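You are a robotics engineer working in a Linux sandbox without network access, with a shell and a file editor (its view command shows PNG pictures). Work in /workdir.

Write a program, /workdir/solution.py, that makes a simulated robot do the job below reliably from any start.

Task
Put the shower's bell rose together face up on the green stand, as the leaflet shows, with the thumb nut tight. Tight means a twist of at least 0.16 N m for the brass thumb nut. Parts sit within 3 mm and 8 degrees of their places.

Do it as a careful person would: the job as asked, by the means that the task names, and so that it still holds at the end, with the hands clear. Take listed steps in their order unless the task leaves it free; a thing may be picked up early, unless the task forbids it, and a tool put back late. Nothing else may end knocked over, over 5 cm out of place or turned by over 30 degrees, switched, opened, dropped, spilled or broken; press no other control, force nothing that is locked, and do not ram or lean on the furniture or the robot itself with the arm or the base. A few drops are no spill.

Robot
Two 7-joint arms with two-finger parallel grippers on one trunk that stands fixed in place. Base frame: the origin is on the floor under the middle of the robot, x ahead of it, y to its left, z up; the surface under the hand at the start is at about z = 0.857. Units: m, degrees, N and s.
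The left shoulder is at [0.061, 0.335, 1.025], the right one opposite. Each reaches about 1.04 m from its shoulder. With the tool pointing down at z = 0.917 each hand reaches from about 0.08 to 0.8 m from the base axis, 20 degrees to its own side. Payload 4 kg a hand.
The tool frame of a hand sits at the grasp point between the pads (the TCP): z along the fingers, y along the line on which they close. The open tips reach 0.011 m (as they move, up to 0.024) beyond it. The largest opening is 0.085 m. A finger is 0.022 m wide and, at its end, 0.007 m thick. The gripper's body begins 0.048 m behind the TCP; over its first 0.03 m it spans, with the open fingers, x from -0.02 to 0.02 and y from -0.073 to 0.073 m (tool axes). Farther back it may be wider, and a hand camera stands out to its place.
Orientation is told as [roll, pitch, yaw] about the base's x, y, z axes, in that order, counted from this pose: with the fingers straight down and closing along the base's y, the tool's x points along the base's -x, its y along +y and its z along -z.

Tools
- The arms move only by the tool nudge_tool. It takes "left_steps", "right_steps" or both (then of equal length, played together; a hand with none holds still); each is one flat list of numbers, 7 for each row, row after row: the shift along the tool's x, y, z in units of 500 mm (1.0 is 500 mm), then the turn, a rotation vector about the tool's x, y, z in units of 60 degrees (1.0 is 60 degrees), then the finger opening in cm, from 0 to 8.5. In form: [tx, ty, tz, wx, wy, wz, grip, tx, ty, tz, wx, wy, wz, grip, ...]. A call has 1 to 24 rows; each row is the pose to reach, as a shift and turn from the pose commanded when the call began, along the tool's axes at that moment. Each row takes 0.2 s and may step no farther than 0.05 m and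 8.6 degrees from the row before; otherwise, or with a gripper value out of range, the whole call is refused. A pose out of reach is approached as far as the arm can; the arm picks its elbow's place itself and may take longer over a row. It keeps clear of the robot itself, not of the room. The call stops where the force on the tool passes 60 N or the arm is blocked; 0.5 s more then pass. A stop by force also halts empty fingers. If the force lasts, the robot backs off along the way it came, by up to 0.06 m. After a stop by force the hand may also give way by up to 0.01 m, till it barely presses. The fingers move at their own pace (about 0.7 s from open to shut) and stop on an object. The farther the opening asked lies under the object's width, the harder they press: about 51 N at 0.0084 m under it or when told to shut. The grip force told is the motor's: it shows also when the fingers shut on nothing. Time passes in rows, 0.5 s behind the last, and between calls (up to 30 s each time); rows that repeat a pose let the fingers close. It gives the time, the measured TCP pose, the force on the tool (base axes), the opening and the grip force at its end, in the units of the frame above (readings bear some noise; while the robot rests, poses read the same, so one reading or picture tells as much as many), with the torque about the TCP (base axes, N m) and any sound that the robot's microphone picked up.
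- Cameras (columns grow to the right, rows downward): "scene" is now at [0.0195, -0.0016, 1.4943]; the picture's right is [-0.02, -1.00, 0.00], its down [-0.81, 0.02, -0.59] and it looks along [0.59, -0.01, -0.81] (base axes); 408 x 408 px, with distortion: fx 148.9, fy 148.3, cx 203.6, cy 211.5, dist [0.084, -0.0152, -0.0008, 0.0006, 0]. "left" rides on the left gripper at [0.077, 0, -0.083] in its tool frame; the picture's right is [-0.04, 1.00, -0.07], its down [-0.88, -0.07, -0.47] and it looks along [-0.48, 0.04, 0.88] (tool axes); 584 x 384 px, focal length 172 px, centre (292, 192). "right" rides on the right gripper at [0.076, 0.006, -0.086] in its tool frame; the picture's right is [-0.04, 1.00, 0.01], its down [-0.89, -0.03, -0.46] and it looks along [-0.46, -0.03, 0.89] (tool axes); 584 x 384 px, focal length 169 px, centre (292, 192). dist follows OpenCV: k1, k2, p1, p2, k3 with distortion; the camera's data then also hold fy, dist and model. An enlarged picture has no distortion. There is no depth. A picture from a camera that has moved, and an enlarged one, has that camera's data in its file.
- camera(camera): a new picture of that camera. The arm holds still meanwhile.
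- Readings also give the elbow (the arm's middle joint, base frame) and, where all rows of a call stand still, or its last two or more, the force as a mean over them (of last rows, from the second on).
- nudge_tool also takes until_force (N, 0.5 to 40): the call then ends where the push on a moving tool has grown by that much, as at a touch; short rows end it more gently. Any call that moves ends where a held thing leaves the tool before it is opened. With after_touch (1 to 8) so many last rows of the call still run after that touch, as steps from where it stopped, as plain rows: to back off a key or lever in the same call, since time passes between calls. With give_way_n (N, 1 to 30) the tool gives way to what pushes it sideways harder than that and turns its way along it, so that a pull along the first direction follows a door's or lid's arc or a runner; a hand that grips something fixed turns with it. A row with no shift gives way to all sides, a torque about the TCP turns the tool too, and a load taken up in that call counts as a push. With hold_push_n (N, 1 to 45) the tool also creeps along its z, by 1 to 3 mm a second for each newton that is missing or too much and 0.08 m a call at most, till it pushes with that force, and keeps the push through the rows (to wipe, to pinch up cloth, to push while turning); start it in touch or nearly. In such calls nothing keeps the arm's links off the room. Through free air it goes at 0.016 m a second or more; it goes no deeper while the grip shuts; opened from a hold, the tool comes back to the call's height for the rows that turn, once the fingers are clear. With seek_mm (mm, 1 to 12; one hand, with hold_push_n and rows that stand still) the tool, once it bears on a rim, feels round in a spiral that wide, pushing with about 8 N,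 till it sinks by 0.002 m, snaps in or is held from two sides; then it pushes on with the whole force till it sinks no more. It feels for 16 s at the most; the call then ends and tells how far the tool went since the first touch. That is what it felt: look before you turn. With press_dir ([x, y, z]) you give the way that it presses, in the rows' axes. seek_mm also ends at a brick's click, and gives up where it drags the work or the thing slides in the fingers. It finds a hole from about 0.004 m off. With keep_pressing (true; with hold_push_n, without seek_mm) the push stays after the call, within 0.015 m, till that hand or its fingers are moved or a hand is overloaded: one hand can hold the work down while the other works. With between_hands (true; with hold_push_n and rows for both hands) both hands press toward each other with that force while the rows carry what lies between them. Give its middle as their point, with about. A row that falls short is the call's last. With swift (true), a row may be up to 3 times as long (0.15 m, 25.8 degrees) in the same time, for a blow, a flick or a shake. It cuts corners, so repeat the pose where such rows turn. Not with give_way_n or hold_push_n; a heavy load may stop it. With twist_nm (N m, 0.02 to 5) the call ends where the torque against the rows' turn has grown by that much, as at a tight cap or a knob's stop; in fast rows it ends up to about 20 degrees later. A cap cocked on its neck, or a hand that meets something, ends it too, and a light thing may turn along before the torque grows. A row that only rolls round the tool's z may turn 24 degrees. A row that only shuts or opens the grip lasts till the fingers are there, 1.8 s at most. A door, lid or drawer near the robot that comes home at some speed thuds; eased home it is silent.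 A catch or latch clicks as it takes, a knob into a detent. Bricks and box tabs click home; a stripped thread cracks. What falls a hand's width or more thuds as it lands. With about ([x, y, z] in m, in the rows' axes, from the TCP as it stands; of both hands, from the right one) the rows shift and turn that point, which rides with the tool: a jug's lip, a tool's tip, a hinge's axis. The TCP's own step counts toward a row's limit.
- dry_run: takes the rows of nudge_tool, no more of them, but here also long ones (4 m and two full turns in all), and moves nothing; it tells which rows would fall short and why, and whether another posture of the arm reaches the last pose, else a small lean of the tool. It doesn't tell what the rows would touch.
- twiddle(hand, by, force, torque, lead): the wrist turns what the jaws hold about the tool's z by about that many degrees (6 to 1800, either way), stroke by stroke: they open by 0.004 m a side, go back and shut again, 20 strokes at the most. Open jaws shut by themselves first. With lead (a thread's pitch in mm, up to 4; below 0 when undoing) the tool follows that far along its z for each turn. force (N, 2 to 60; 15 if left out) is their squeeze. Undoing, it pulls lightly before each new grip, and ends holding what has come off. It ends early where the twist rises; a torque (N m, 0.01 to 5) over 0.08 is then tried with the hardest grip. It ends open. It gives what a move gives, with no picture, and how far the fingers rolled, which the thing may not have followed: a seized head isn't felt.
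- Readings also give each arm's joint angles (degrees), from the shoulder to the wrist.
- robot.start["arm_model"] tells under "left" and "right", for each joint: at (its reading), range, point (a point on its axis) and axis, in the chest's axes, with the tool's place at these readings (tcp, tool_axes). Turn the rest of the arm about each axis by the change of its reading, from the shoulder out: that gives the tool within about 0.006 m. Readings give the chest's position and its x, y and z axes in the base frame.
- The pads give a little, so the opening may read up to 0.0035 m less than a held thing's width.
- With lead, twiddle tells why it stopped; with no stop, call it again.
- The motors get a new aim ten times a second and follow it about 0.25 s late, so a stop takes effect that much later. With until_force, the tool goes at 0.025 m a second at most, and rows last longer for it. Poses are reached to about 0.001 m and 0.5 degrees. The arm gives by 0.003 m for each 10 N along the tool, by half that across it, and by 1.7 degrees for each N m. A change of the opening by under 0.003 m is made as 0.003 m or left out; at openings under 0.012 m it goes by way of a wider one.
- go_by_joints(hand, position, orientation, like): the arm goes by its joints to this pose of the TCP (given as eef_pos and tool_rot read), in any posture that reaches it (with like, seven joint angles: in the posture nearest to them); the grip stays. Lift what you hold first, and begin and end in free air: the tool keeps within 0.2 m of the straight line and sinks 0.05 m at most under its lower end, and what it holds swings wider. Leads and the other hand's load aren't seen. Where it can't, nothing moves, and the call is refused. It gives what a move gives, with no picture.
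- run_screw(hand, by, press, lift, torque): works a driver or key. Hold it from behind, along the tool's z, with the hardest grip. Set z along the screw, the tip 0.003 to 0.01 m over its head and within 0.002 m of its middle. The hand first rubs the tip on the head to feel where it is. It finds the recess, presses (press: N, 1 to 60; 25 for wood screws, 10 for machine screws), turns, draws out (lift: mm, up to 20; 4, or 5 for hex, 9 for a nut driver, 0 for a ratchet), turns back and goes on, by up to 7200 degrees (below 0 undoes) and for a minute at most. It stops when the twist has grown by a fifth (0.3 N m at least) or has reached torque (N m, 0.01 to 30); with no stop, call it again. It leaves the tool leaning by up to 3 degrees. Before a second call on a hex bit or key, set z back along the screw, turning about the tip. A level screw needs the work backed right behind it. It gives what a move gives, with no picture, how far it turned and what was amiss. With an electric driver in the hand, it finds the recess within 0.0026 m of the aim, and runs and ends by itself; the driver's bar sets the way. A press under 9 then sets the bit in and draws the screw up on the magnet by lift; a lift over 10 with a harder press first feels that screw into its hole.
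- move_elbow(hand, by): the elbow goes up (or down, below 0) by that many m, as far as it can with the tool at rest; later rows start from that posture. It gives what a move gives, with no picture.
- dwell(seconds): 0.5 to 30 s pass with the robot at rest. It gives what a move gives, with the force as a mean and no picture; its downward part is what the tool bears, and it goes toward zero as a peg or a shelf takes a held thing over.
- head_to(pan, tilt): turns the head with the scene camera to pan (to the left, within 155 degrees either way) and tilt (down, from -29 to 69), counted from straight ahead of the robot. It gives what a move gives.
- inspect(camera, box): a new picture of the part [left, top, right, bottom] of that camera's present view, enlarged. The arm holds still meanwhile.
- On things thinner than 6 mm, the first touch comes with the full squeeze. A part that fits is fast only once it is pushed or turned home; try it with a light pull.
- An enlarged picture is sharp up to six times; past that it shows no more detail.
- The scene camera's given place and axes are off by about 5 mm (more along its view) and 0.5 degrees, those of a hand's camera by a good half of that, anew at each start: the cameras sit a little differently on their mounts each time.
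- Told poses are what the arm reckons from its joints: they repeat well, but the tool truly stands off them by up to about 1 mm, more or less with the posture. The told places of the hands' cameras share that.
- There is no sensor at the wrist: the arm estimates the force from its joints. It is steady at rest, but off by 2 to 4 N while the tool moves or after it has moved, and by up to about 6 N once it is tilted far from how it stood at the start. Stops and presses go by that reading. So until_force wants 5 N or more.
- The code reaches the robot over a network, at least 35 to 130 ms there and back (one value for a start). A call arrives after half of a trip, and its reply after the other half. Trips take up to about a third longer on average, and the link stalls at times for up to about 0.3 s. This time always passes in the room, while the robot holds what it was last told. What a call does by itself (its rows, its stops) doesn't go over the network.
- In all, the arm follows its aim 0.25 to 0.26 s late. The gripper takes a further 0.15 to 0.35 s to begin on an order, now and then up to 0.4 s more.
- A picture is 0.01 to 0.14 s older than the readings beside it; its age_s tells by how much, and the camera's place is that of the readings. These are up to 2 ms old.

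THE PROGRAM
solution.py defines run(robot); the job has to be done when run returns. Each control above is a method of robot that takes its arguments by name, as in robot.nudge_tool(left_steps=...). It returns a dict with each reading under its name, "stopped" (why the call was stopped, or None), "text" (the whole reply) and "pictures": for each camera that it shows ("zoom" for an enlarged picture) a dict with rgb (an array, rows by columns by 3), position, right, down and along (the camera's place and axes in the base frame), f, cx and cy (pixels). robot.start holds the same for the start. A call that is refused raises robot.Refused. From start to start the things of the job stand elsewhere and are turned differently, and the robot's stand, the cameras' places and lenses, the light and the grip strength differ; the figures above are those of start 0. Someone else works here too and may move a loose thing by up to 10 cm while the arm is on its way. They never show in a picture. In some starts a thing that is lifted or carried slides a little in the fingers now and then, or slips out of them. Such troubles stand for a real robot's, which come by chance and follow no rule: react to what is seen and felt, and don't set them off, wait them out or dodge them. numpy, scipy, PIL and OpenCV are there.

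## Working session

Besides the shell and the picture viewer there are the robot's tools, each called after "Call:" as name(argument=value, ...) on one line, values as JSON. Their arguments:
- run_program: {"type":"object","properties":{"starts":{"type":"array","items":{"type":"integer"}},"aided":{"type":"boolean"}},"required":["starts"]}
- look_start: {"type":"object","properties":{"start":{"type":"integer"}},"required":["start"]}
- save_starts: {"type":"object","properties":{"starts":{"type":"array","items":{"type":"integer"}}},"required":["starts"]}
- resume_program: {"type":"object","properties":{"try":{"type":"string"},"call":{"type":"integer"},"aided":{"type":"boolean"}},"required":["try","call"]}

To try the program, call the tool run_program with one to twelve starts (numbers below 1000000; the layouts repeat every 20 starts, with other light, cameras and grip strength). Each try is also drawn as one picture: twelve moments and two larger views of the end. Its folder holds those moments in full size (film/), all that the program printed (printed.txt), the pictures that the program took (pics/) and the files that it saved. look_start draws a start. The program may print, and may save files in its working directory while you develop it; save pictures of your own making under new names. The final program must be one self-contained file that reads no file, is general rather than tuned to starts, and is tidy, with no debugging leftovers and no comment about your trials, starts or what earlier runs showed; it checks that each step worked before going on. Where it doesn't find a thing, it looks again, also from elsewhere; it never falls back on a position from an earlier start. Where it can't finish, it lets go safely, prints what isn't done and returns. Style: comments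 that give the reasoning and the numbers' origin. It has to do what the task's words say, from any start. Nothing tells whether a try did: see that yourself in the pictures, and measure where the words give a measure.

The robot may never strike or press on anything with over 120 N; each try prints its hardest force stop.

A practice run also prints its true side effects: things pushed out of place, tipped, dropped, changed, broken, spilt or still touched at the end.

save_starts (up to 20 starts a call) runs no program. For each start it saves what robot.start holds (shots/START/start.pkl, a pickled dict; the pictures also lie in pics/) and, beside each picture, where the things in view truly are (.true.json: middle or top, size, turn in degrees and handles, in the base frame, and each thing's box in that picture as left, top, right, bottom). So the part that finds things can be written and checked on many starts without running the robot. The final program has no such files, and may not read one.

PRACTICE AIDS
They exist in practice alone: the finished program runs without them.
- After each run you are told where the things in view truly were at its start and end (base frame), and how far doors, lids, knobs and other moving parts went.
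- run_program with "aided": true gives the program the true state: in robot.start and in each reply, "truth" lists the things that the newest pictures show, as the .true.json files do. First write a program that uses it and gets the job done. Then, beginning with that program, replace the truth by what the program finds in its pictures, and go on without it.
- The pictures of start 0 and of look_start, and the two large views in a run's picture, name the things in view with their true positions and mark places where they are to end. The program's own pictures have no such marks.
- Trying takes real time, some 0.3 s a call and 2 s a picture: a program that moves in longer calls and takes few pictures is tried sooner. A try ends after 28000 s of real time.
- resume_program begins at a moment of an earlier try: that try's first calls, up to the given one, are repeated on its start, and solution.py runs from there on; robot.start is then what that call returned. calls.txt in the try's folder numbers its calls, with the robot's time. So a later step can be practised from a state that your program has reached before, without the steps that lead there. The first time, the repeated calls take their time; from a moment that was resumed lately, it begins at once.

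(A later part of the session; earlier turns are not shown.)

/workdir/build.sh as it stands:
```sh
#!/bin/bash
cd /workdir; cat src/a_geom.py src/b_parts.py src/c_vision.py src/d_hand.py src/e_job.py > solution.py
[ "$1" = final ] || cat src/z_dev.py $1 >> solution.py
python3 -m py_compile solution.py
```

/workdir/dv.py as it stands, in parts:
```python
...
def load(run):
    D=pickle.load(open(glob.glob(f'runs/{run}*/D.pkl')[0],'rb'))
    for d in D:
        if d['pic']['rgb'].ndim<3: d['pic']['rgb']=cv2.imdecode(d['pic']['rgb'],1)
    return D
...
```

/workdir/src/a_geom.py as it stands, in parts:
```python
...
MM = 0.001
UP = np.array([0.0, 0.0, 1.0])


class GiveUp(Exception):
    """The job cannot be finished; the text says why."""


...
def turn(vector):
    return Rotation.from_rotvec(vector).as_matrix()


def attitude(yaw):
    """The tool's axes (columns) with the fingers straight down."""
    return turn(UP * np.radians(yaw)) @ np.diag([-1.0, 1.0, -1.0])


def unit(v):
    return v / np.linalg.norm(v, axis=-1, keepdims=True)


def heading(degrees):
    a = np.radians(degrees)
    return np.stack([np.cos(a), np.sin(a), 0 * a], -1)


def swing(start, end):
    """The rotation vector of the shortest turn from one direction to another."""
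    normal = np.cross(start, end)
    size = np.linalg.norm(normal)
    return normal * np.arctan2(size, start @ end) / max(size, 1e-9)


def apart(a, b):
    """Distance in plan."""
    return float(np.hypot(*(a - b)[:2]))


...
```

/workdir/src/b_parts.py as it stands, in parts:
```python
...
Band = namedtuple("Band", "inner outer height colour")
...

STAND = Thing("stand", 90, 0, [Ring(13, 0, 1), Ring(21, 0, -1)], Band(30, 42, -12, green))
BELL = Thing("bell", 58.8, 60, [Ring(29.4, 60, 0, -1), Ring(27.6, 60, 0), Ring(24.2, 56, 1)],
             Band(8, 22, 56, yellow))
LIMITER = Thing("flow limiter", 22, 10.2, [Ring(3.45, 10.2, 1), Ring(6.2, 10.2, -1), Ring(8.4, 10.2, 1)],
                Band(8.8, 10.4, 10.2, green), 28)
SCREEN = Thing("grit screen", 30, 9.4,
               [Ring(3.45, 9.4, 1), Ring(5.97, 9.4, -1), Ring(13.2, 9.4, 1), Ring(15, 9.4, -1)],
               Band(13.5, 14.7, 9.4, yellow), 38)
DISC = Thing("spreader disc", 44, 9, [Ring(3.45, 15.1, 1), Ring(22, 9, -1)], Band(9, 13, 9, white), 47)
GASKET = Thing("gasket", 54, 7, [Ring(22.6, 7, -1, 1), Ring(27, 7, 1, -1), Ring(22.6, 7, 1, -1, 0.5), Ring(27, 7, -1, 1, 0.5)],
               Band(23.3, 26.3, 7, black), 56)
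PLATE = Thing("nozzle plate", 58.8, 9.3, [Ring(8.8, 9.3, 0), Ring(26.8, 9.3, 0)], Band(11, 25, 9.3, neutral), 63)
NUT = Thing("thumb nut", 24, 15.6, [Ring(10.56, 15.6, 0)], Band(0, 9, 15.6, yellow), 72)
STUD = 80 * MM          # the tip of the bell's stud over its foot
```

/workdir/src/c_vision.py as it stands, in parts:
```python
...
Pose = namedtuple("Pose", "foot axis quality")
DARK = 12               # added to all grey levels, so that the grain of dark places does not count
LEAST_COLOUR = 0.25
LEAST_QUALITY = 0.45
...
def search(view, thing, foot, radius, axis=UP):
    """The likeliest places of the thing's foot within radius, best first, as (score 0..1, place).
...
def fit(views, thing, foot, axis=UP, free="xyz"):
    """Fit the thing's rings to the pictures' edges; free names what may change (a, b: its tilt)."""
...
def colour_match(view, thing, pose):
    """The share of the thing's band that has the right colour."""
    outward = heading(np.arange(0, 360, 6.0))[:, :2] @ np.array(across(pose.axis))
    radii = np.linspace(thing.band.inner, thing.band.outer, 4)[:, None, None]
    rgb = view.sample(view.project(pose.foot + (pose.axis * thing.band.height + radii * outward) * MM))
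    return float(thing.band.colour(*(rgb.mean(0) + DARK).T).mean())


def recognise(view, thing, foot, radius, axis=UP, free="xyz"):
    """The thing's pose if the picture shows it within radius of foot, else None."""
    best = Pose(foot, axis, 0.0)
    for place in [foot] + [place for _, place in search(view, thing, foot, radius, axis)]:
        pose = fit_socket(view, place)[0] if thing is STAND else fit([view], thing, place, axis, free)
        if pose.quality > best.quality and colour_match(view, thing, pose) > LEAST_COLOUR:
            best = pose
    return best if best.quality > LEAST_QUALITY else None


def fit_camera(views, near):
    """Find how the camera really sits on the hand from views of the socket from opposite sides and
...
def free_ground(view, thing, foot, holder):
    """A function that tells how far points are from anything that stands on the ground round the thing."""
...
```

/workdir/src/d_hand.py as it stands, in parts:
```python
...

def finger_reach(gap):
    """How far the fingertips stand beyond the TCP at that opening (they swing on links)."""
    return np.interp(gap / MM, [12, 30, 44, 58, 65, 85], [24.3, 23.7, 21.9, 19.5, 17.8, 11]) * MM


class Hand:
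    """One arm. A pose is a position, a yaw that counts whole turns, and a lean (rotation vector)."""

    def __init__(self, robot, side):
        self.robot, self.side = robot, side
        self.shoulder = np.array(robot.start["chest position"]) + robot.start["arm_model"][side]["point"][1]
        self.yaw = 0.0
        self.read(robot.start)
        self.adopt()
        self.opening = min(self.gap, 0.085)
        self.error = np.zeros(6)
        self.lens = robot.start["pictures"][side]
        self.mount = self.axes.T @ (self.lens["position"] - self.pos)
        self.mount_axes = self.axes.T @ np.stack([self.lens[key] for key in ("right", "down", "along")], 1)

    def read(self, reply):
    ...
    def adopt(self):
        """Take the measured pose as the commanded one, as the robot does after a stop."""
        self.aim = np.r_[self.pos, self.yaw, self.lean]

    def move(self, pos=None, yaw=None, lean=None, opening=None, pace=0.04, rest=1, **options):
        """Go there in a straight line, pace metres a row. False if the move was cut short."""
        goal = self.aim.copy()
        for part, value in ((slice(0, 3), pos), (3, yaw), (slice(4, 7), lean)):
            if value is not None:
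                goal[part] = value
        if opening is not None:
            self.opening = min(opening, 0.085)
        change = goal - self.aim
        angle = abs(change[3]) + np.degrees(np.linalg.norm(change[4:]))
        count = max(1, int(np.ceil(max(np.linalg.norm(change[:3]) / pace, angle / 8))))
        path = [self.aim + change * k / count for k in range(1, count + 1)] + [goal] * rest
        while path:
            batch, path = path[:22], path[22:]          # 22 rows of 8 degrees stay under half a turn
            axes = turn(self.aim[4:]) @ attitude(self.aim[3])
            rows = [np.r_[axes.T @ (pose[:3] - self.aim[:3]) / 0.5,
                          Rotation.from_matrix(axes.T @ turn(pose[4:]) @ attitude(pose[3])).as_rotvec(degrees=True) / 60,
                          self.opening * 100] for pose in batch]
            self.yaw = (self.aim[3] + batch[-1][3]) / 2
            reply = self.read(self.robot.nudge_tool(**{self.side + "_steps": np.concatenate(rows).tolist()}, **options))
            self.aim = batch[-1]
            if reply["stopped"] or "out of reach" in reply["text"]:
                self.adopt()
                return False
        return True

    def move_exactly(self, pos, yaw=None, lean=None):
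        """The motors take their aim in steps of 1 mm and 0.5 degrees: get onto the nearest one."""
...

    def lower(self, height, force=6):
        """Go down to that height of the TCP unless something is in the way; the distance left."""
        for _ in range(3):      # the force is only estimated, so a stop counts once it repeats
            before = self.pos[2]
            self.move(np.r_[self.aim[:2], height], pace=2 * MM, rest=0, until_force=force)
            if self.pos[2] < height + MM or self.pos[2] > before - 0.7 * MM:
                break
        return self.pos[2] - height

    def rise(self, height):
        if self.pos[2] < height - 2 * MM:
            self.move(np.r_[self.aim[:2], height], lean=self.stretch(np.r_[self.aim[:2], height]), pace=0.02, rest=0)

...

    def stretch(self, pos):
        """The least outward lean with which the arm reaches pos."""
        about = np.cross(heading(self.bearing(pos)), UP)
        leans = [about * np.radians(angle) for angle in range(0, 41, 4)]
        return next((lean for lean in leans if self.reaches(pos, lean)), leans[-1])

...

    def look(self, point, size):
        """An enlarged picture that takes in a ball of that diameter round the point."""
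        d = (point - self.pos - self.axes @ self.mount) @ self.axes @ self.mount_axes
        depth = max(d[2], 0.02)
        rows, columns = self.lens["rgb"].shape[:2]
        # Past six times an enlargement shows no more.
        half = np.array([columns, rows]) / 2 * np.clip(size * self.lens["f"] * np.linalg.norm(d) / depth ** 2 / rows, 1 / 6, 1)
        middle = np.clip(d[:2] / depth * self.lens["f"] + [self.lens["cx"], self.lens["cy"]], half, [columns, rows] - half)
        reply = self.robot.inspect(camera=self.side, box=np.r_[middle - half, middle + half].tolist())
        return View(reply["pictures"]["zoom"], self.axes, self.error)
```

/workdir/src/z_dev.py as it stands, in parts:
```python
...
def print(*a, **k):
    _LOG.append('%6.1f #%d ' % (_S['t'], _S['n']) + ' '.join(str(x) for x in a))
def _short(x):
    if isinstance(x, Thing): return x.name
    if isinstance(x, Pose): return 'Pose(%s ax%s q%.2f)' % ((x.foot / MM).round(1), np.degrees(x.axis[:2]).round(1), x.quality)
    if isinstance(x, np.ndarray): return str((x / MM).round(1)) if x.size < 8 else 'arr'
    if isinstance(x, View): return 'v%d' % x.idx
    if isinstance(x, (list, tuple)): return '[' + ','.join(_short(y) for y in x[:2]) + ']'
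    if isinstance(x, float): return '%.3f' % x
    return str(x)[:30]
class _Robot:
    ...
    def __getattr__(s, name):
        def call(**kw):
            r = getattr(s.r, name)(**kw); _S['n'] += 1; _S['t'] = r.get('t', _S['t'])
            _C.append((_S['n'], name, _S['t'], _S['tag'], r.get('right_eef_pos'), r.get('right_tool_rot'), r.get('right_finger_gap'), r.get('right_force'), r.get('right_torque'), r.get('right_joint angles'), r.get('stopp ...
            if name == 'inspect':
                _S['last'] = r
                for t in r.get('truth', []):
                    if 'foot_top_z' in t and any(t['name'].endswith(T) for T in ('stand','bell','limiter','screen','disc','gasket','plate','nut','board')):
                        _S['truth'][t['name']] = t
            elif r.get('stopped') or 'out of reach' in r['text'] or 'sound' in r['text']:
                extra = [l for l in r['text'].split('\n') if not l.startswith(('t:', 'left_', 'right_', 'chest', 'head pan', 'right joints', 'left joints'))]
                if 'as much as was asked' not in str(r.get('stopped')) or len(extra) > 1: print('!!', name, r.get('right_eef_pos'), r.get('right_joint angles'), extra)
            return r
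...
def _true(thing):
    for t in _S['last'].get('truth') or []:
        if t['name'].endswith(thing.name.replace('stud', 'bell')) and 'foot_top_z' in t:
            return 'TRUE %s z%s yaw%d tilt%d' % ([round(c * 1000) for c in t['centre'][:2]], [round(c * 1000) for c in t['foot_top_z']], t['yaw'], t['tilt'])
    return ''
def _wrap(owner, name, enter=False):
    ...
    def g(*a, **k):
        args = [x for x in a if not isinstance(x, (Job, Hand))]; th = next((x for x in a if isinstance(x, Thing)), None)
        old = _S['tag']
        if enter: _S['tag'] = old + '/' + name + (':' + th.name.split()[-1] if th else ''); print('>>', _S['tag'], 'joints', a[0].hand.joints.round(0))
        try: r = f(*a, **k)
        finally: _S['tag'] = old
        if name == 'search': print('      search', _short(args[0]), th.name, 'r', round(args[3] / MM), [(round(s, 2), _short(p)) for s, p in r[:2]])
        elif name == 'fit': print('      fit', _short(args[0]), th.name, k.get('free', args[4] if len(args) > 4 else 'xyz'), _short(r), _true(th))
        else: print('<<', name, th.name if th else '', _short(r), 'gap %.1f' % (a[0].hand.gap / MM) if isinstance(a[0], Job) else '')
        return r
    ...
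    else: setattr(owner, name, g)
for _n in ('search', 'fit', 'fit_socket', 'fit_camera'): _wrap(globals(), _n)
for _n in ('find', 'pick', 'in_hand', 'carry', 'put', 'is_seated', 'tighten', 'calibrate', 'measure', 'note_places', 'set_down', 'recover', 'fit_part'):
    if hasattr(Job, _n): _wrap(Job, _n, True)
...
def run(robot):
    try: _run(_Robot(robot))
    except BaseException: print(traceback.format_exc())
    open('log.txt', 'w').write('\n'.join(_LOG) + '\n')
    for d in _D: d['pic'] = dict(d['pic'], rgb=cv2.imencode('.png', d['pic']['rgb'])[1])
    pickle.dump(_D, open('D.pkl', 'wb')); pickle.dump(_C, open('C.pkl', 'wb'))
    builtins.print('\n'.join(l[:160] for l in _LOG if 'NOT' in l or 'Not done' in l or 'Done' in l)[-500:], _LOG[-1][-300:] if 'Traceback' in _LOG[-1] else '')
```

```bash
cd /workdir && cat > /tmp/s.py <<'E'
import re,glob,numpy as np
for f in sorted(glob.glob('runs/01[89]*/log.txt')+glob.glob('runs/02[01]*/log.txt')):
    H={}
    for l in open(f,errors='ignore'):
        m=re.search(r'<< in_hand (.*?) Pose\(\[(.*?)\] ax\[(.*?)\]',l)
        if m: H.setdefault(m[1].split()[-1],[]).append([float(x) for x in (m[2]+' '+m[3]).split()])
    print(f[5:16],' '.join('%s:%.1f/%.0f'%(k[:3],np.abs(np.array(v)[:,:3]-v[0][:3]).max(),np.abs(np.array(v)[:,3:]).max()) for k,v in H.items()),' x0:',[v[0][0] for v in H.values()])
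E
python3 /tmp/s.py; grep -a -h 'calib Pose' runs/021*/log.txt | sed 's/.*quality=//' | cut -c1-100; python3 - <<'E'
import pickle
s=pickle.load(open('/workdir/shots/0/start.pkl','rb'))
for side in ('left','right'):
    m=s['arm_model'][side]; print(side,m['range'],m['point'][:2],m['axis'][0])
E
cat t1.py | head -20
```

```text
018_start45 bel:0.3/0 lim:0.3/0 scr:0.4/0 dis:0.2/0  x0: [-0.4, -0.1, 0.5, -0.2]
019_start33 bel:0.1/0 lim:0.2/0 scr:0.4/0 dis:0.4/0 gas:0.0/0  x0: [-0.1, -0.5, -0.5, -0.7, 0.9]
019_start38 bel:0.2/0 lim:0.3/0  x0: [-0.6, 1.0]
020_start33 bel:0.4/0 lim:0.3/0 scr:0.2/0 dis:0.6/0 gas:0.6/0 pla:0.1/0 nut:0.5/0  x0: [-0.6, 0.5, 0.6, 0.7, 0.9, 0.1, 0.2]
020_start38 bel:0.3/0 lim:0.3/0 scr:0.3/0 dis:0.4/0 gas:0.4/0 pla:0.3/0 nut:0.2/0  x0: [-0.1, -0.5, 0.6, 0.6, 0.0, -0.3, 0.3]
020_start41 bel:0.2/0 lim:0.2/0 scr:0.5/0 dis:0.3/0  x0: [-0.2, 1.0, 1.1, 1.0]
021_start41 bel:0.2/0 lim:0.3/0 scr:0.3/0 dis:0.3/0 gas:0.4/0 pla:0.3/0 nut:0.6/0  x0: [0.4, -0.3, -0.3, -0.1, -0.6, 1.2, -1.0]
021_start42 bel:0.4/0 lim:0.4/0 scr:0.5/0 dis:0.3/0 gas:0.3/0 pla:0.2/0 nut:0.2/0  x0: [0.1, -0.4, 0.8, -0.1, -0.3, 0.3, -0.2]
021_start43 bel:0.2/0 lim:0.1/0 scr:0.5/0 dis:0.4/0 gas:1.1/3 pla:0.5/0 nut:0.3/0  x0: [-0.1, 0.9, 0.3, 0.6, -0.6, -0.2, 0.6]
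021_start44 bel:0.1/0 lim:0.2/0 scr:0.4/0 dis:0.5/0 gas:0.6/0 pla:0.1/0 nut:0.3/0  x0: [-0.8, -1.0, -0.4, -0.4, 0.5, 0.5, -0.3]
021_start46 bel:0.3/0 lim:0.5/0 scr:0.3/0 dis:0.3/0 gas:0.0/0  x0: [-0.2, 0.7, 0.0, 0.0, 0.1]
021_start47 bel:0.2/0 lim:0.3/0 scr:0.2/0 dis:0.2/0 gas:0.2/0 pla:0.4/0 nut:0.3/0  x0: [-0.3, 0.3, -0.5, -0.4, -0.3, 0.5, 0.9]
021_start48 bel:0.4/0 lim:0.2/0 scr:0.3/0 dis:3.3/0 gas:0.6/0 pla:0.8/0 nut:0.5/0  x0: [0.5, 0.0, 0.5, -0.1, -0.1, -0.1, 0.5]
021_start49 bel:0.3/0 lim:0.3/0 scr:0.1/0 dis:0.2/0 gas:0.0/0  x0: [-0.1, 0.4, 0.3, 0.3, 0.7]
021_start50 bel:0.2/0 lim:0.1/0 scr:0.4/0 dis:0.3/0 gas:0.5/0 pla:0.2/0 nut:0.3/0  x0: [-0.3, 0.9, 0.9, 0.5, -0.6, 0.2, 0.1]
021_start51 bel:0.3/0 lim:0.3/0 scr:0.1/0 dis:0.2/0 gas:0.1/0 pla:0.4/0 nut:0.0/0  x0: [0.6, -0.0, 0.4, 0.4, -0.5, 0.5, -0.8]
1.0) [ 0.001   0.002  -0.004   0.002  -0.0008 -0.003 ] 0.011986399789562063
1.0) [ 0.0005  0.0007  0.0035  0.0014 -0.0031 -0.0036] 0.004470750241042376
1.0) [-0.0013 -0.0017  0.0027 -0.0032  0.0013  0.0026] 0.00525575187106142
1.0) [ 0.0014 -0.0016 -0.0052 -0.0004  0.0026 -0.    ] 0.013210175904895816
1.0) [ 0.0034 -0.0006 -0.0031 -0.0038  0.0054 -0.0036] 0.011092772322389255
1.0) [ 0.0019  0.0004  0.0033 -0.0022 -0.001  -0.0034] 0.004716473893270234
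1.0) [ 0.0022 -0.0027 -0.0003  0.0024 -0.0051  0.0012] 0.008270460561206838
1.0) [-0.0018  0.      0.0018  0.0015 -0.0038  0.0009] 0.006227744208149977
1.0) [-0.0003  0.0011 -0.0007  0.0009  0.0002 -0.0005] 0.008738781993561484
1.0) [ 0.0011 -0.0028 -0.0045  0.     -0.002  -0.0058] 0.012495468738694449
left [[-175.0, 175.0], [-126.0, 126.0], [-175.0, 175.0], [2.0, 145.0], [-175.0, 175.0], [-117.0, 117.0], [-175.0, 175.0]] [[0.06, 0.33, -0.1284], [0.0609, 0.3353, 0.0]] [0.0, 0.0, -1.0]
right [[-175.0, 175.0], [-126.0, 126.0], [-175.0, 175.0], [2.0, 145.0], [-175.0, 175.0], [-117.0, 117.0], [-175.0, 175.0]] [[0.06, -0.33, -0.1284], [0.0627, -0.3346, 0.0]] [0.0, 0.0, 1.0]
from dv import *
for s in range(20,30):
    D=pickle.load(open(f'runs/016_start{s}/D.pkl','rb')); v=V(D[0]); out=[]
    t=time.time()
    for T in ALL:
        X=tr(D[0]['truth'],T.name)
        c=search(v,T,np.array([0.38,-0.08,0.86+(0.032 if T is STAND else 0.006)]),0.45)
        k=[i for i,(sc,p) in enumerate(c) if apart(p,X)<0.015]
        o=max(sc for sc,p in c if apart(p,X)>=0.015)
        out.append('%s %s %.2f/%.2f'%(T.name.split()[-1][:4],k[0] if k else '-',c[k[0]][0] if k else 0,o))
    print(s,' | '.join(out),round(time.time()-t,1))
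```

```bash
cd /workdir && cp -r src src_v1 && python3 - <<'E'
p='src/a_geom.py'; s=open(p).read()
s=s.replace('''class GiveUp(Exception):
    """The job cannot be finished; the text says why."""
''','''class Mishap(Exception):
    """A step went wrong and is worth trying again."""


class GiveUp(Exception):
    """The job cannot be finished; the text says why."""
''')
s=s.replace('''def attitude(yaw):
    """The tool's axes (columns) with the fingers straight down."""
    return turn(UP * np.radians(yaw)) @ np.diag([-1.0, 1.0, -1.0])
''','''def attitude(yaw, lean=UPRIGHT):
    """The tool's axes (columns): fingers straight down, turned by yaw, then tipped by lean."""
    return turn(lean) @ turn(UP * np.radians(yaw)) @ np.diag([-1.0, 1.0, -1.0])
''').replace("UP = np.array([0.0, 0.0, 1.0])\n","UP = np.array([0.0, 0.0, 1.0])\nUPRIGHT = np.zeros(3)\n")
s=s.replace('''def apart(a, b):''','''def angle_between(a, b):
    return float(np.degrees(np.linalg.norm(swing(a, b))))


def apart(a, b):''')
open(p,'w').write(s)

p='src/b_parts.py'; s=open(p).read()
s=s.replace("Band(30, 42, -12, green))","Band(30, 42, -12, green), 11.5)")
s=s.replace("STUD = 80 * MM          # the tip of the bell's stud over its foot","PARTS = (BELL, LIMITER, SCREEN, DISC, GASKET, PLATE, NUT)       # in the leaflet's order")
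open(p,'w').write(s)

p='src/c_vision.py'; s=open(p).read()
s=s.replace("LEAST_COLOUR = 0.25","LEAST_COLOUR = 0.4")
s=s.replace("pose.quality > best.quality and colour_match(view, thing, pose) > LEAST_COLOUR:","pose.quality > best.quality and (thing is STAND or colour_match(view, thing, pose) > LEAST_COLOUR):")
s=s.replace("""            best = pose
    return best""","""            best = pose
        if best.quality > 0.85:
            break
    return best""")
open(p,'w').write(s)

p='src/d_hand.py'; s=open(p).read()
s=s.replace('''class Hand:''','''def tip_drop(axes, gap):
    """How far the lowest corner of the fingertips (22 by 7 mm each) lies under the TCP."""
    return np.abs(axes[2]) @ [11 * MM, gap / 2 + 7 * MM, finger_reach(gap)]


class Hand:''')
s=s.replace("axes = turn(self.aim[4:]) @ attitude(self.aim[3])","axes = attitude(self.aim[3], self.aim[4:])").replace("turn(pose[4:]) @ attitude(pose[3])","attitude(pose[3], pose[4:])")
s=s.replace('''                self.adopt()
                return False
''','''                self.adopt()
                if "left the tool" in reply["text"]:
                    raise Mishap("it slipped out of the fingers")
                return False
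''')
s=s.replace('''def lower(self, height, force=6):''','''def lower(self, height, force=6, pace=2 * MM):''').replace("pace=2 * MM, rest=0, until_force=force","pace=pace, rest=0, until_force=force")
a=s.index("    def stretch"); b=s.index("    def look")
s=s[:a]+'''    def outward(self, pos, degrees):
        """The lean that points the fingers away from the shoulder by that angle."""
        return np.cross(heading(self.bearing(pos)), UP) * np.radians(degrees)

    def stretch(self, pos):
        """The least lean with which the arm reaches pos: the wrist lies 0.31 m behind the TCP, and
        upper arm and forearm span 0.735 m when quite straight."""
        for degrees in range(0, 41, 2):
            lean = self.outward(pos, degrees)
            if np.linalg.norm(pos + turn(lean) @ UP * 0.31 - self.shoulder) < 0.722:
                break
        return lean

    def take_posture(self, pos, yaw):
        """Go to pos with the elbow up and the wrist unwound, where no joint is near its end."""
        bearing = self.bearing(pos)
        self.read(self.robot.go_by_joints(
            hand=self.side, position=pos.tolist(), orientation=[0, 0, (yaw + 180) % 360 - 180],
            like=[bearing * self.sense, 10, 0, 85, 0, 85, (yaw - bearing) % 360 - 180]))
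        self.yaw += 360 * round((yaw - self.yaw) / 360)
        self.adopt()

    def twiddle(self, by, torque):
        """Turn a nut on its 1 mm thread and let go of it. True if the twist rose to that torque."""
        self.yaw -= by / 2
        reply = self.read(self.robot.twiddle(hand=self.side, by=by, torque=torque, lead=1.0))
        self.adopt()
        self.opening = self.gap
        return "torque asked for" in (reply["stopped"] or "")

'''+s[b:]
s=s.replace('''        self.shoulder = np.array(robot.start["chest position"]) + robot.start["arm_model"][side]["point"][1]
''','''        model = robot.start["arm_model"][side]
        self.shoulder = np.array(robot.start["chest position"]) + model["point"][1]
        self.sense = np.sign(model["axis"][0][2])       # the arms' first joints count opposite ways
''')
open(p,'w').write(s)
E
cat > src/e_job.py <<'E'


# ---------------------------------------------------------------- the job

TABLE = 0.86            # m; only for the first look, then a touch on the stand gives the real height
# Over the table:
BOARD = 6 * MM          # the face of the parts board
STAND_FACE = 20 * MM
SOCKET_TOP = 32 * MM
CRUISE = 140 * MM       # the TCP; the fingertips then pass 15 mm over the stud of the mounted bell
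# Over the bell's foot:
RIM = 60 * MM
STUD = 80 * MM
WORK_YAW = -90          # the hand's camera is then on the side away from the tall leaflet
GASKET_WALL = 23.5 * MM # from the gasket's middle to the TCP when it is held by its wall
TORQUE = 0.25           # N m; half as much again as the 0.16 asked for


class Job:
    def __init__(self, robot):
        self.hand, self.helper = Hand(robot, "right"), Hand(robot, "left")
        self.table = TABLE
        self.base = None        # the floor of the socket, where the bell's foot goes
        self.stack = [STAND]    # what is put together so far
        self.places = {}        # name -> where a loose part's foot is thought to be
        self.holder = None      # where the bell stood on the board
        self.held = None        # the pose of the part in the fingers, in tool axes

    # ---- finding

    def seat(self, thing):
        return self.base + UP * thing.seat * MM

    def cruise_to(self, pos, yaw=WORK_YAW, opening=None):
        pos = np.r_[pos[:2], self.table + CRUISE]
        self.hand.rise(pos[2])
        self.hand.move(pos, yaw, self.hand.stretch(pos), opening, rest=2)

    def look_at(self, thing, foot, margin=15 * MM, axis=UP):
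        return self.hand.look(foot + axis * thing.height * MM, thing.width * MM + 2 * margin)

    def guesses(self, thing, expected):
        """Places worth a close look: the expected one, then the likeliest in wider views from several sides."""
        hand = self.hand
        levels = [expected[2]]
        if thing not in self.stack:     # a part that fell may lie on the board or table, the stand or the bell
            levels = [self.table + BOARD, self.table + STAND_FACE, self.seat(thing)[2] + 4 * MM]

        def likeliest(middle, radius):
            view = hand.look(np.r_[middle[:2], levels[0]], 2 * radius)
            found = [hit for z in levels for hit in search(view, thing, np.r_[middle[:2], z], radius)]
            return [place for score, place in sorted(found, key=lambda hit: -hit[0])[:3] if score > 0.2]

        if self.base is not None:
            yield expected
            self.cruise_to(expected - attitude(WORK_YAW)[:, 0] * 60 * MM)
            yield from likeliest(expected, 0.14)
        for x, y, yaw in ((0.4, -0.08, -20), (0.33, 0.05, -170), (0.36, -0.25, -170)):
            hand.rise(self.table + CRUISE)
            hand.move(np.array([x, y, self.table + 0.31]), yaw, UPRIGHT, WIDE, rest=2)
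            yield from likeliest(hand.pos + hand.axes[:, 0] * 0.03, 0.45)

    def find(self, thing, expected):
        """Bring the camera over the thing and give the place of its foot."""
        for place in self.guesses(thing, expected):
            # With the hand 37 mm back, the camera looks nearly straight down and past the fingers.
            self.cruise_to(place - attitude(WORK_YAW)[:, 0] * 37 * MM, opening=WIDE)
            view = self.look_at(thing, place)
            pose = recognise(view, thing, place, 15 * MM) or recognise(view, thing, place, 15 * MM, free="xyzab")
            if pose:
                return pose.foot
        raise GiveUp(f"I cannot find the {thing.name} lying right side up")

    def get_ready(self):
        """Park the left hand out of the way and bring both arms into a known posture."""
        for hand, pos, yaw in ((self.helper, [0.3, 0.4, 1.19], 30), (self.hand, [0.4, -0.08, 1.19], -20)):
            hand.move(np.r_[hand.pos[:2], max(hand.pos[2], 1.17)])
            hand.move(pos)
            hand.take_posture(np.array(pos), yaw)

    def calibrate(self):
        """Measure the stand's place, and on it how the hand's camera really sits."""
        hand = self.hand
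        for _ in range(3):
            top, views = self.find(STAND, UP * (TABLE + SOCKET_TOP)), []
            for yaw, back, height in ((-110, 0, 0.15), (-40, 0.04, 0.15), (-40, 0.04, 0.075), (-40, -0.01, 0.075),
                                      (-220, 0.04, 0.075), (-220, -0.01, 0.075), (-220, 0.04, 0.15)):
                hand.move(top + UP * height - attitude(yaw)[:, 0] * back, yaw, rest=3)
                views.append(hand.look(top, 0.07))
            pose, error = fit_camera(views, top)
            if pose.quality < 0.7:
                continue
            # The fingertips, 27 mm apart, both land on the socket's top: that gives the camera's
            # shift along the fingers, which is allowed 14 mm either way.
            touch = pose.foot + UP * finger_reach(27 * MM)
            hand.move(touch + UP * 30 * MM, WORK_YAW, opening=27 * MM)
            hand.move_exactly(touch + UP * 14 * MM)
            touched = hand.lower(touch[2] - 14 * MM, pace=MM) > 1.5 * MM
            error[2] = touch[2] - hand.pos[2]
            hand.rise(TABLE + CRUISE)
            if touched:
                hand.error = error
                self.base = pose.foot - UP * (error[2] + STAND.seat * MM)
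                self.table = self.seat(STAND)[2] - SOCKET_TOP
                return
        raise GiveUp("I cannot measure the stand")

    def note_places(self):
        """One wide picture tells where to begin looking for each part."""
        self.hand.move(np.array([0.4, -0.02, self.table + 0.3]), -20, opening=WIDE, rest=2)
        middle = np.array([0.38, 0, self.table + BOARD])
        view = self.hand.look(middle, 0.42)
        self.places = {thing.name: search(view, thing, middle, 0.35)[0][1] for thing in PARTS}

    # ---- taking up

    def choose_grasp(self, thing, foot, opening, lean, shunned):
        """The yaw and the TCP's offset that leave the fingers most room, away from the shunned yaws."""
        hand = self.hand
        room = (lambda points: 1.0) if thing is BELL else free_ground(hand.look(foot, 0.16), thing, foot, self.holder)
        beside_bell = BELL in self.stack and foot[2] < self.base[2] + RIM - 15 * MM
        options = []
        for yaw in np.arange(-330, -25, 5) + 5 * round(hand.bearing(foot) / 5):        # the wrist's range
            x, y = attitude(yaw).T[:2]
            for sides in ([-1], [1]) if thing is GASKET else ([-1, 1],):
                shift = sides[0] * GASKET_WALL if thing is GASKET else 0
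                # A finger is 22 mm wide, and 11 mm thick at the height of the parts' tops.
                outward = np.linspace(thing.width / 2 * MM + 3 * MM, abs(shift) + opening / 2 + 11 * MM, 7)
                clear = min(9 * MM, np.min(room(np.array([foot + x * a + y * b * side for side in sides for b in outward
                                                          for a in np.linspace(-11, 11, 7) * MM]))))
                if beside_bell:     # the knuckles and the camera, as discs of 22 mm radius, must miss the bell too
                    bulges = [y * b for b in np.linspace(-45, 45, 7)] + [x * 77 + y * b for b in (-25, 0, 25)]
                    clear = min([clear] + [apart(foot + y * shift + b * MM, self.base) - 52 * MM for b in bulges])
                uneven = tip_drop(attitude(yaw, lean), opening) - finger_reach(opening)
                tried = sum(abs((yaw - other + 90) % 180 - 90) < 25 for other in shunned)
                options.append(((clear - 2 * uneven) / MM - 5 * tried - abs(yaw - WORK_YAW) / 100, yaw, y * shift))
        print("grasp", max(options, key=lambda option: option[0])[:2])
        return max(options, key=lambda option: option[0])[1:]

    def pick(self, thing, shunned):
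        """Take the thing up and measure how it lies in the fingers."""
        hand = self.hand
        foot = self.places[thing.name] = self.find(thing, self.places[thing.name])
        if self.holder is None:
            self.holder = foot
        # The soft gasket is taken by its wall, so that it stays round; its curve adds 2 mm to the wall's 4.4.
        width = (6.4 if thing is GASKET else thing.width) * MM
        opening = width + (11 if thing in (BELL, GASKET) else 8) * MM
        # The fingertips' height over the foot: the bell by its rim, the nut so that they miss the plate later.
        tips = (48 if thing is BELL else 6 if thing is NUT else 1.5) * MM
        lean = hand.stretch(foot + heading(hand.bearing(foot)) * (thing is GASKET) * GASKET_WALL + UP * (tips + 65 * MM))
        yaw, shift = self.choose_grasp(thing, foot, opening, lean, shunned)
        axes = attitude(yaw, lean)
        offset = np.r_[(shift - axes[:, 2] * finger_reach(width))[:2], tips + tip_drop(axes, width)]

        self.cruise_to(foot + offset, yaw, opening)
        hand.lower((foot + offset)[2] + 40 * MM, force=12, pace=5 * MM)
        pose = recognise(self.look_at(thing, foot), thing, foot, 5 * MM, free="xyzab")
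        if not pose:
            raise Mishap("it is no longer where it was")
        grip = pose.foot + offset
        hand.move_exactly(grip + UP * (thing.height * MM - tips + 9 * MM), lean=lean)
        if hand.lower(grip[2]) > 2.5 * MM:
            shunned.append(yaw)
            raise Mishap("something is in the fingers' way")
        hand.move(opening=0, rest=2)
        if abs(hand.gap - width) > 3.5 * MM:
            hand.move(opening=max(opening, hand.gap + 6 * MM), rest=2)
            raise Mishap("the fingers did not close on it")
        self.places[thing.name] = pose.foot
        self.held = Pose(hand.axes.T @ (pose.foot - hand.pos), hand.axes.T @ UP, 1.0)
        hand.move(hand.aim[:3] + UP * 25 * MM, pace=0.01)
        self.measure_held(thing)

    def measure_held(self, thing):
        """See how the thing lies in the fingers now. True if it has stayed as it was."""
        hand, before = self.hand, self.held
        if hand.gap < 2 * MM:
            raise Mishap("it slipped out of the fingers")
        foot, axis = self.held_foot(), hand.axes @ before.axis
        view = self.look_at(thing, foot, 10 * MM, axis)
        pose = recognise(view, thing, foot, 10 * MM, axis, "xyzab")
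        if not pose:
            raise Mishap("it lies badly in the fingers")
        if angle_between(pose.axis, axis) < 2:      # within the fit's scatter: keep the tilt, for a surer place
            pose = fit([view], thing, pose.foot, axis)
        self.held = Pose(hand.axes.T @ (pose.foot - hand.pos), hand.axes.T @ pose.axis, pose.quality)
        return np.linalg.norm(self.held.foot - before.foot) < 0.6 * MM and angle_between(pose.axis, axis) < 2

    def held_foot(self):
        return self.hand.pos + self.hand.axes @ self.held.foot

    def present(self, foot, yaw=WORK_YAW):
        """The hand's position, yaw and lean that hold the thing upright with its foot there."""
        lean = swing(attitude(yaw) @ self.held.axis, UP)
        return foot - attitude(yaw, lean) @ self.held.foot, yaw, lean

    def release(self, thing):
        hand = self.hand
        away = unit((hand.pos - self.held_foot()) * [1, 1, 0] + 1e-9)
        hand.move(opening=hand.gap + (12 if thing is BELL else 5) * MM, rest=3)
        if thing is GASKET:     # rubber clings, and the stud is right behind the inner finger: open outwards
            hand.move(hand.aim[:3] + away * 1.5 * MM, opening=16 * MM, rest=4)
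        self.held = None
        hand.move(hand.aim[:3] + UP * 10 * MM, pace=2.5 * MM, rest=0)

    def let_go(self, thing):
        """Empty the hand: a part that is still held goes back to where it was taken from."""
        hand = self.hand
        if self.held:
            hand.move(rest=3)
        try:
            if self.held and hand.gap > 2 * MM:
                home = self.places[thing.name]
                if apart(self.held_foot(), home) > 20 * MM:
                    hand.move(hand.aim[:3] + UP * max(0, self.base[2] + STUD + 20 * MM - self.held_foot()[2]), pace=0.01)
                    hand.move(np.r_[(hand.aim[:2] + home[:2]) / 2, hand.aim[2]], pace=0.03, rest=0)
                hand.move(*self.present(home + UP * 25 * MM, self.grasp_yaw), pace=0.02)
                hand.lower(hand.pos[2] - 26 * MM)
                self.release(thing)
        except Mishap:
            pass
        if self.held:           # it fell, so it is looked for under the hand first
            self.places[thing.name] = np.r_[self.held_foot()[:2], self.table + BOARD]
            self.held = None
        hand.rise(self.table + CRUISE)

    # ---- putting in place

    def carry(self, over):
        """Bring the held thing's foot to that height beside the work, and measure the work's place anew."""
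        hand, top = self.hand, self.stack[-1]
        foot = self.held_foot()
        near = self.base + (foot - self.base) * min(1, 0.1 / max(apart(foot, self.base), MM))
        hand.move(*self.present(np.r_[near[:2], over]), pace=0.03, rest=0)      # high enough 0.1 m before the stud
        place = self.seat(top)
        for _ in range(3):
            hand.move(*self.present(np.r_[place[:2], over] - attitude(WORK_YAW)[:, 0] * 37 * MM), pace=0.03, rest=2)
            view = self.look_at(BELL, place + UP * (top.height - BELL.height) * MM)
            pose = recognise(view, top, place, 12 * MM, free="xy")
            if pose:
                break
            place = search(hand.look(place, 0.3), top, place, 0.12)[0][1]
        else:
            raise Mishap("I lost sight of the stand")
        # Parts have 0.5 mm of play round the stud. So the bell's own rings count while they show,
        # and after that the top part only tells whether the whole has been moved.
        base = np.r_[pose.foot[:2], self.base[2]]
        bell = fit([view], BELL, base, free="xy")
        if top is not STAND and bell.quality > 0.6:
            self.base = bell.foot
        elif top is STAND or apart(base, self.base) > 1.3 * MM:
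            self.base = base

    def aim(self, thing, foot):
        """Hold the thing's foot at that point, following it if it slides in the fingers."""
        for _ in range(4):
            self.hand.move_exactly(*self.present(foot))
            if self.measure_held(thing):
                break

    def insert_bell(self):
        """The hexagonal foot is hidden under the bell, so its turn is found by feel: it has about
        3 degrees of play either way, and fits once in every 60."""
        hand, top = self.hand, self.seat(STAND)
        for yaw in WORK_YAW + np.arange(-32, 33, 4):
            hand.move_exactly(*self.present(top + UP * 1.5 * MM, yaw))
            if hand.lower(self.present(self.base - UP * MM, yaw)[0][2], force=7) < 3 * MM:
                self.measure_held(BELL)
                return self.held_foot()[2] < self.base[2] + 3 * MM
        return False

    def thread_on(self, thing):
        """Lower the thing round the stud until it is seated or the fingertips are 1.2 mm over the
        bell's rim; the stud guides it for the rest of the way. True if the stud's tip did not stop it."""
        hand = self.hand
        hand.lower(max(self.base[2] + RIM + 1.2 * MM + tip_drop(hand.axes, hand.gap),
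                       self.present(self.seat(thing) - UP * MM)[0][2]))
        # The nut meets its thread 2.5 mm under the tip.
        return self.base[2] + STUD - self.held_foot()[2] > (1.3 if thing is NUT else 8) * MM

    def put(self, thing):
        hand = self.hand
        entry = UP * (STAND.seat * MM if thing is BELL else STUD)
        for miss in np.array([[0, 0, 0], [0, 0, 0], [1, 0, 0], [-1, 0, 0], [0, 1, 0], [0, -1, 0]]) * MM:
            self.carry((self.base + entry)[2] + 20 * MM)
            hand.move(*self.present(self.base + entry + UP * 20 * MM), pace=0.02, rest=0)
            # The gasket clears the stud widely and has to be exact only at the rim.
            self.aim(thing, self.base + miss + (UP * RIM if thing is GASKET else entry) + UP * 7 * MM)
            if self.insert_bell() if thing is BELL else self.thread_on(thing):
                self.places[thing.name] = self.seat(thing)
                return self.tighten() if thing is NUT else self.release(thing)
        raise Mishap("it does not go into its place")

    def is_seated(self, thing):
        """Two slanted views from different sides give the thing's height and tilt."""
        seat, views = self.seat(thing), []
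        for offset in ([0, 0, 0], [-45, 45, 0]):
            self.cruise_to(seat + attitude(WORK_YAW) @ offset * MM, opening=WIDE)
            views.append(self.hand.look(seat + UP * thing.height * MM, 0.085))
        pose = recognise(views[0], thing, seat, 8 * MM) or recognise(views[1], thing, seat, 8 * MM)
        pose = pose and fit(views, thing, pose.foot, free="xyzab")
        print("seated", thing.name, pose and (((pose.foot - seat) / MM).round(1), np.degrees(pose.axis[:2]).round(1), round(pose.quality, 2)))
        # The job allows 3 mm and 8 degrees; but a gasket that is caught on the rim leans by only 4 to 6.
        return bool(pose and pose.quality > LEAST_QUALITY and np.linalg.norm(pose.foot - seat) < 2.8 * MM
                    and angle_between(pose.axis, UP) < (2 if thing is GASKET else 7))

    def centre_gasket(self, first_yaw):
        """Push a gasket off the rim: just over the rim the fingers close to its width, two ways."""
        hand, width = self.hand, (GASKET.width - 1) * MM
        pos = self.base + UP * (RIM + 1.5 * MM + finger_reach(width))
        for yaw in (first_yaw, first_yaw - 90):
            self.cruise_to(pos, yaw, width + 20 * MM)
            hand.move_exactly(pos + UP * 8 * MM)
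            hand.lower(pos[2])
            hand.move(opening=width, rest=2)
            hand.move(opening=width + 20 * MM, rest=2)

    def settle(self, thing):
        """True once the thing is seen in its seat."""
        for yaw in (WORK_YAW, WORK_YAW + 45) if thing is GASKET else ():
            if self.is_seated(thing):
                return True
            self.centre_gasket(yaw)
        return self.is_seated(thing)

    # ---- the nut

    def hold_stand(self):
        """The stand is light and may turn with the nut, so the left fingertips press it down. They
        come in at 45 degrees, which keeps the hands apart, and land 36 mm from the axis: outside the
        socket (23 mm) and inside the stand's narrow sides (45 mm), however it is turned."""
        helper = self.helper
        bearing = helper.bearing(self.base)
        yaw, lean = bearing + 90, helper.outward(self.base, 45)         # its camera on the robot's side
        axes = attitude(yaw, lean)
        pos = self.base - heading(bearing) * 34 * MM - axes[:, 2] * finger_reach(0)
        pos[2] = self.table + STAND_FACE + tip_drop(axes, 0)
        self.way_back = [helper.aim.copy()]
        helper.move(pos - axes[:, 2] * 0.1 + UP * 0.1, yaw, lean, opening=0, rest=0)
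        self.way_back.append(helper.aim.copy())
        helper.move(pos - axes[:, 2] * 0.03 + UP * 0.02, pace=0.02, rest=0)
        helper.move_exactly(pos + UP * 8 * MM)
        helper.lower(pos[2] - 6 * MM, pace=MM)
        helper.move(rest=12, hold_push_n=18, keep_pressing=True, press_dir=(axes.T @ -UP).tolist())
        print("hold", helper.pos, pos, helper.joints)

    def leave_stand(self):
        helper = self.helper
        helper.adopt()
        helper.move(helper.pos - helper.axes[:, 2] * 0.03 + UP * 0.02, pace=0.01, rest=0)
        while self.way_back:
            pose = self.way_back.pop()
            helper.move(pose[:3], pose[3], pose[4:], rest=0)

    def tighten(self):
        """Run the nut down lightly, then tighten it while the other hand holds the stand."""
        hand = self.hand
        self.held = None

        def stroke(by, torque, next_yaw):
            tight = hand.twiddle(by, torque)
            print("twiddle", by, torque, tight, hand.pos, round(hand.yaw), hand.joints)
            hand.move(np.r_[self.base[:2], hand.pos[2]], next_yaw, UPRIGHT)
            return tight

        # It takes six turns. Half a turn at a time keeps the wrist off its end and the hand on the axis.
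        for _ in range(13):
            if stroke(180, 0.06, hand.bearing(self.base) - 90):
                break
        # Short strokes now, with the hand's flat side towards the other hand.
        yaw = self.helper.bearing(self.base) - 160
        hand.move_exactly(hand.aim[:3], yaw)
        self.hold_stand()
        stops = 0
        for _ in range(20):
            stops = stops + 1 if stroke(40, TORQUE, yaw) else 0
            if stops == 2:      # the torque is only estimated, so it counts once it repeats
                break
        self.test_hook(stroke, yaw)
        self.leave_stand()
        hand.move(yaw=WORK_YAW)
        hand.rise(self.table + CRUISE)
        if stops < 2:
            raise GiveUp("the thumb nut does not get tight")

    def test_hook(self, stroke, yaw):
        pass

    # ---- the whole

    def mount(self, thing):
        shunned = []
        for _ in range(8):
            try:
                self.pick(thing, shunned)
                self.put(thing)
            except Mishap as what:
                print(f"The {thing.name}: {what}.")
                self.let_go(thing)
            if apart(self.places[thing.name], self.base) < 20 * MM and self.settle(thing):
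                self.stack.append(thing)
                return
        raise GiveUp(f"the {thing.name} is not in its place after eight tries")

    def assemble(self):
        self.get_ready()
        self.calibrate()
        self.note_places()
        for thing in PARTS:
            self.mount(thing)


def run(robot):
    job = Job(robot)
    try:
        job.assemble()
        print("Done.")
    except GiveUp as reason:
        print("Not done:", reason)
E
sed -i 's/        self.places\[thing.name\] = pose.foot\n//' src/e_job.py
python3 - <<'E'
p='/workdir/src/e_job.py'; s=open(p).read()
s=s.replace("        self.places[thing.name] = pose.foot\n","        self.places[thing.name], self.grasp_yaw = pose.foot, yaw\n")
open(p,'w').write(s)
p='/workdir/src/d_hand.py'; s=open(p).read()
s=s.replace("def finger_reach","WIDE = 0.085            # the largest opening\n\n\ndef finger_reach").replace("min(self.gap, 0.085)","min(self.gap, WIDE)").replace("min(opening, 0.085)","min(opening, WIDE)")
open(p,'w').write(s)
p='/workdir/src/z_dev.py'; s=open(p).read()
s=s.replace("for _n in ('search', 'fit', 'fit_socket', 'fit_camera')","for _n in ('search', 'recognise', 'fit_camera')")
s=s.replace("('find', 'pick', 'in_hand', 'carry', 'put', 'is_seated', 'tighten', 'calibrate', 'measure', 'note_places', 'set_down', 'recover', 'fit_part')","('find', 'pick', 'measure_held', 'carry', 'put', 'is_seated', 'tighten', 'calibrate', 'note_places', 'let_go', 'centre_gasket', 'insert_bell', 'thread_on')")
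s=s.replace("""        elif name == 'fit': print('      fit', _short(args[0]), th.name, k.get('free', args[4] if len(args) > 4 else 'xyz'), _short(r), _true(th))""","""        elif name == 'recognise': print('      rec', _short(args[0]), th.name.split()[-1], _short(r), _true(th))""")
s=s.replace("""'gap %.1f' % (a[0].hand.gap / MM) if isinstance(a[0], Job) else '')""","""'gap %.1f' % (a[0].hand.gap / MM) if isinstance(a[0], Job) else '', _short(a[0].held) if name == 'measure_held' else '', 'foot %.1f' % ((a[0].held_foot() - a[0].base)[2] / MM) if name == 'thread_on' else '')""")
s=s.replace("('t:', 'left_',","('stops so far', 'fingers rolled', 'strokes', 't:', 'left_',").replace("print('!!', name, r.get('right_eef_pos'), r.get('right_joint angles'), extra)","print('!!', name, r.get('fingers rolled', ''), extra, r.get('right_eef_pos'))")
s=s.replace("r.get('stopped')))","r.get('stopped'), r.get('left_eef_pos'), r.get('left_force'), r.get('left_joint angles'), r.get('fingers rolled')))")
s=s.replace("if 'NOT' in l or","if ' The ' in l or")
open(p,'w').write(s)
E
cat > src/x_torque.py <<'E'

def _hook(self, stroke, yaw):
    def yaws():
        self.hand.look(self.seat(NUT), 0.3)
        return ' '.join('%s %d z%d' % (t['name'].split()[-1], t['yaw'], t['foot_top_z'][0] * 1000) for t in _S['last']['truth'] if t['name'].split()[-1] in ('stand', 'bell', 'nut') and 'foot_top_z' in t)
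    print('XX', yaws())
    for T in (0.16, 0.25, 0.25, 0.3, 0.35, 0.4, 0.5, 0.6, 0.7, 0.85, 1.0):
        ok = stroke(40, T, yaw); print('XX', T, ok, yaws())
Job.test_hook = _hook
E
./build.sh src/x_torque.py; python3 - <<'E'
import pickle,numpy as np
for k in (0,3,7):
    s=pickle.load(open('/workdir/shots/%d/start.pkl'%k,'rb'))
    m=s['arm_model']['left']; print(m['at'],np.round(m['axis'],1).tolist(),s['left_eef_pos'],s['left_tool_rot'])
E
```

```text
[9.99, 18.87, -27.29, 72.18, 8.44, 90.99, 144.1] [[0.0, 0.0, -1.0], [0.2, 1.0, 0.0], [0.3, -0.1, 0.9], [0.6, 0.8, -0.1], [0.8, -0.6, 0.0], [0.6, 0.8, -0.0], [-0.0, -0.0, -1.0]] [0.4427, 0.1231, 1.1204] [0.0, 0.1, 0.0]
[7.58, 6.09, -29.33, 80.65, 3.01, 94.05, 143.42] [[0.0, 0.0, -1.0], [0.1, 1.0, 0.0], [0.1, -0.0, 1.0], [0.6, 0.8, -0.1], [0.8, -0.6, 0.1], [0.6, 0.8, 0.0], [0.0, 0.0, -1.0]] [0.3498, 0.1387, 1.1563] [0.0, 0.0, 0.0]
[16.02, 21.36, -23.29, 69.88, 8.05, 90.38, 141.72] [[0.0, 0.0, -1.0], [0.3, 1.0, 0.0], [0.4, -0.1, 0.9], [0.6, 0.8, -0.1], [0.8, -0.6, 0.0], [0.6, 0.8, -0.0], [-0.0, -0.0, -1.0]] [0.45, 0.0952, 1.1112] [-0.2, 0.2, 0.5]
```

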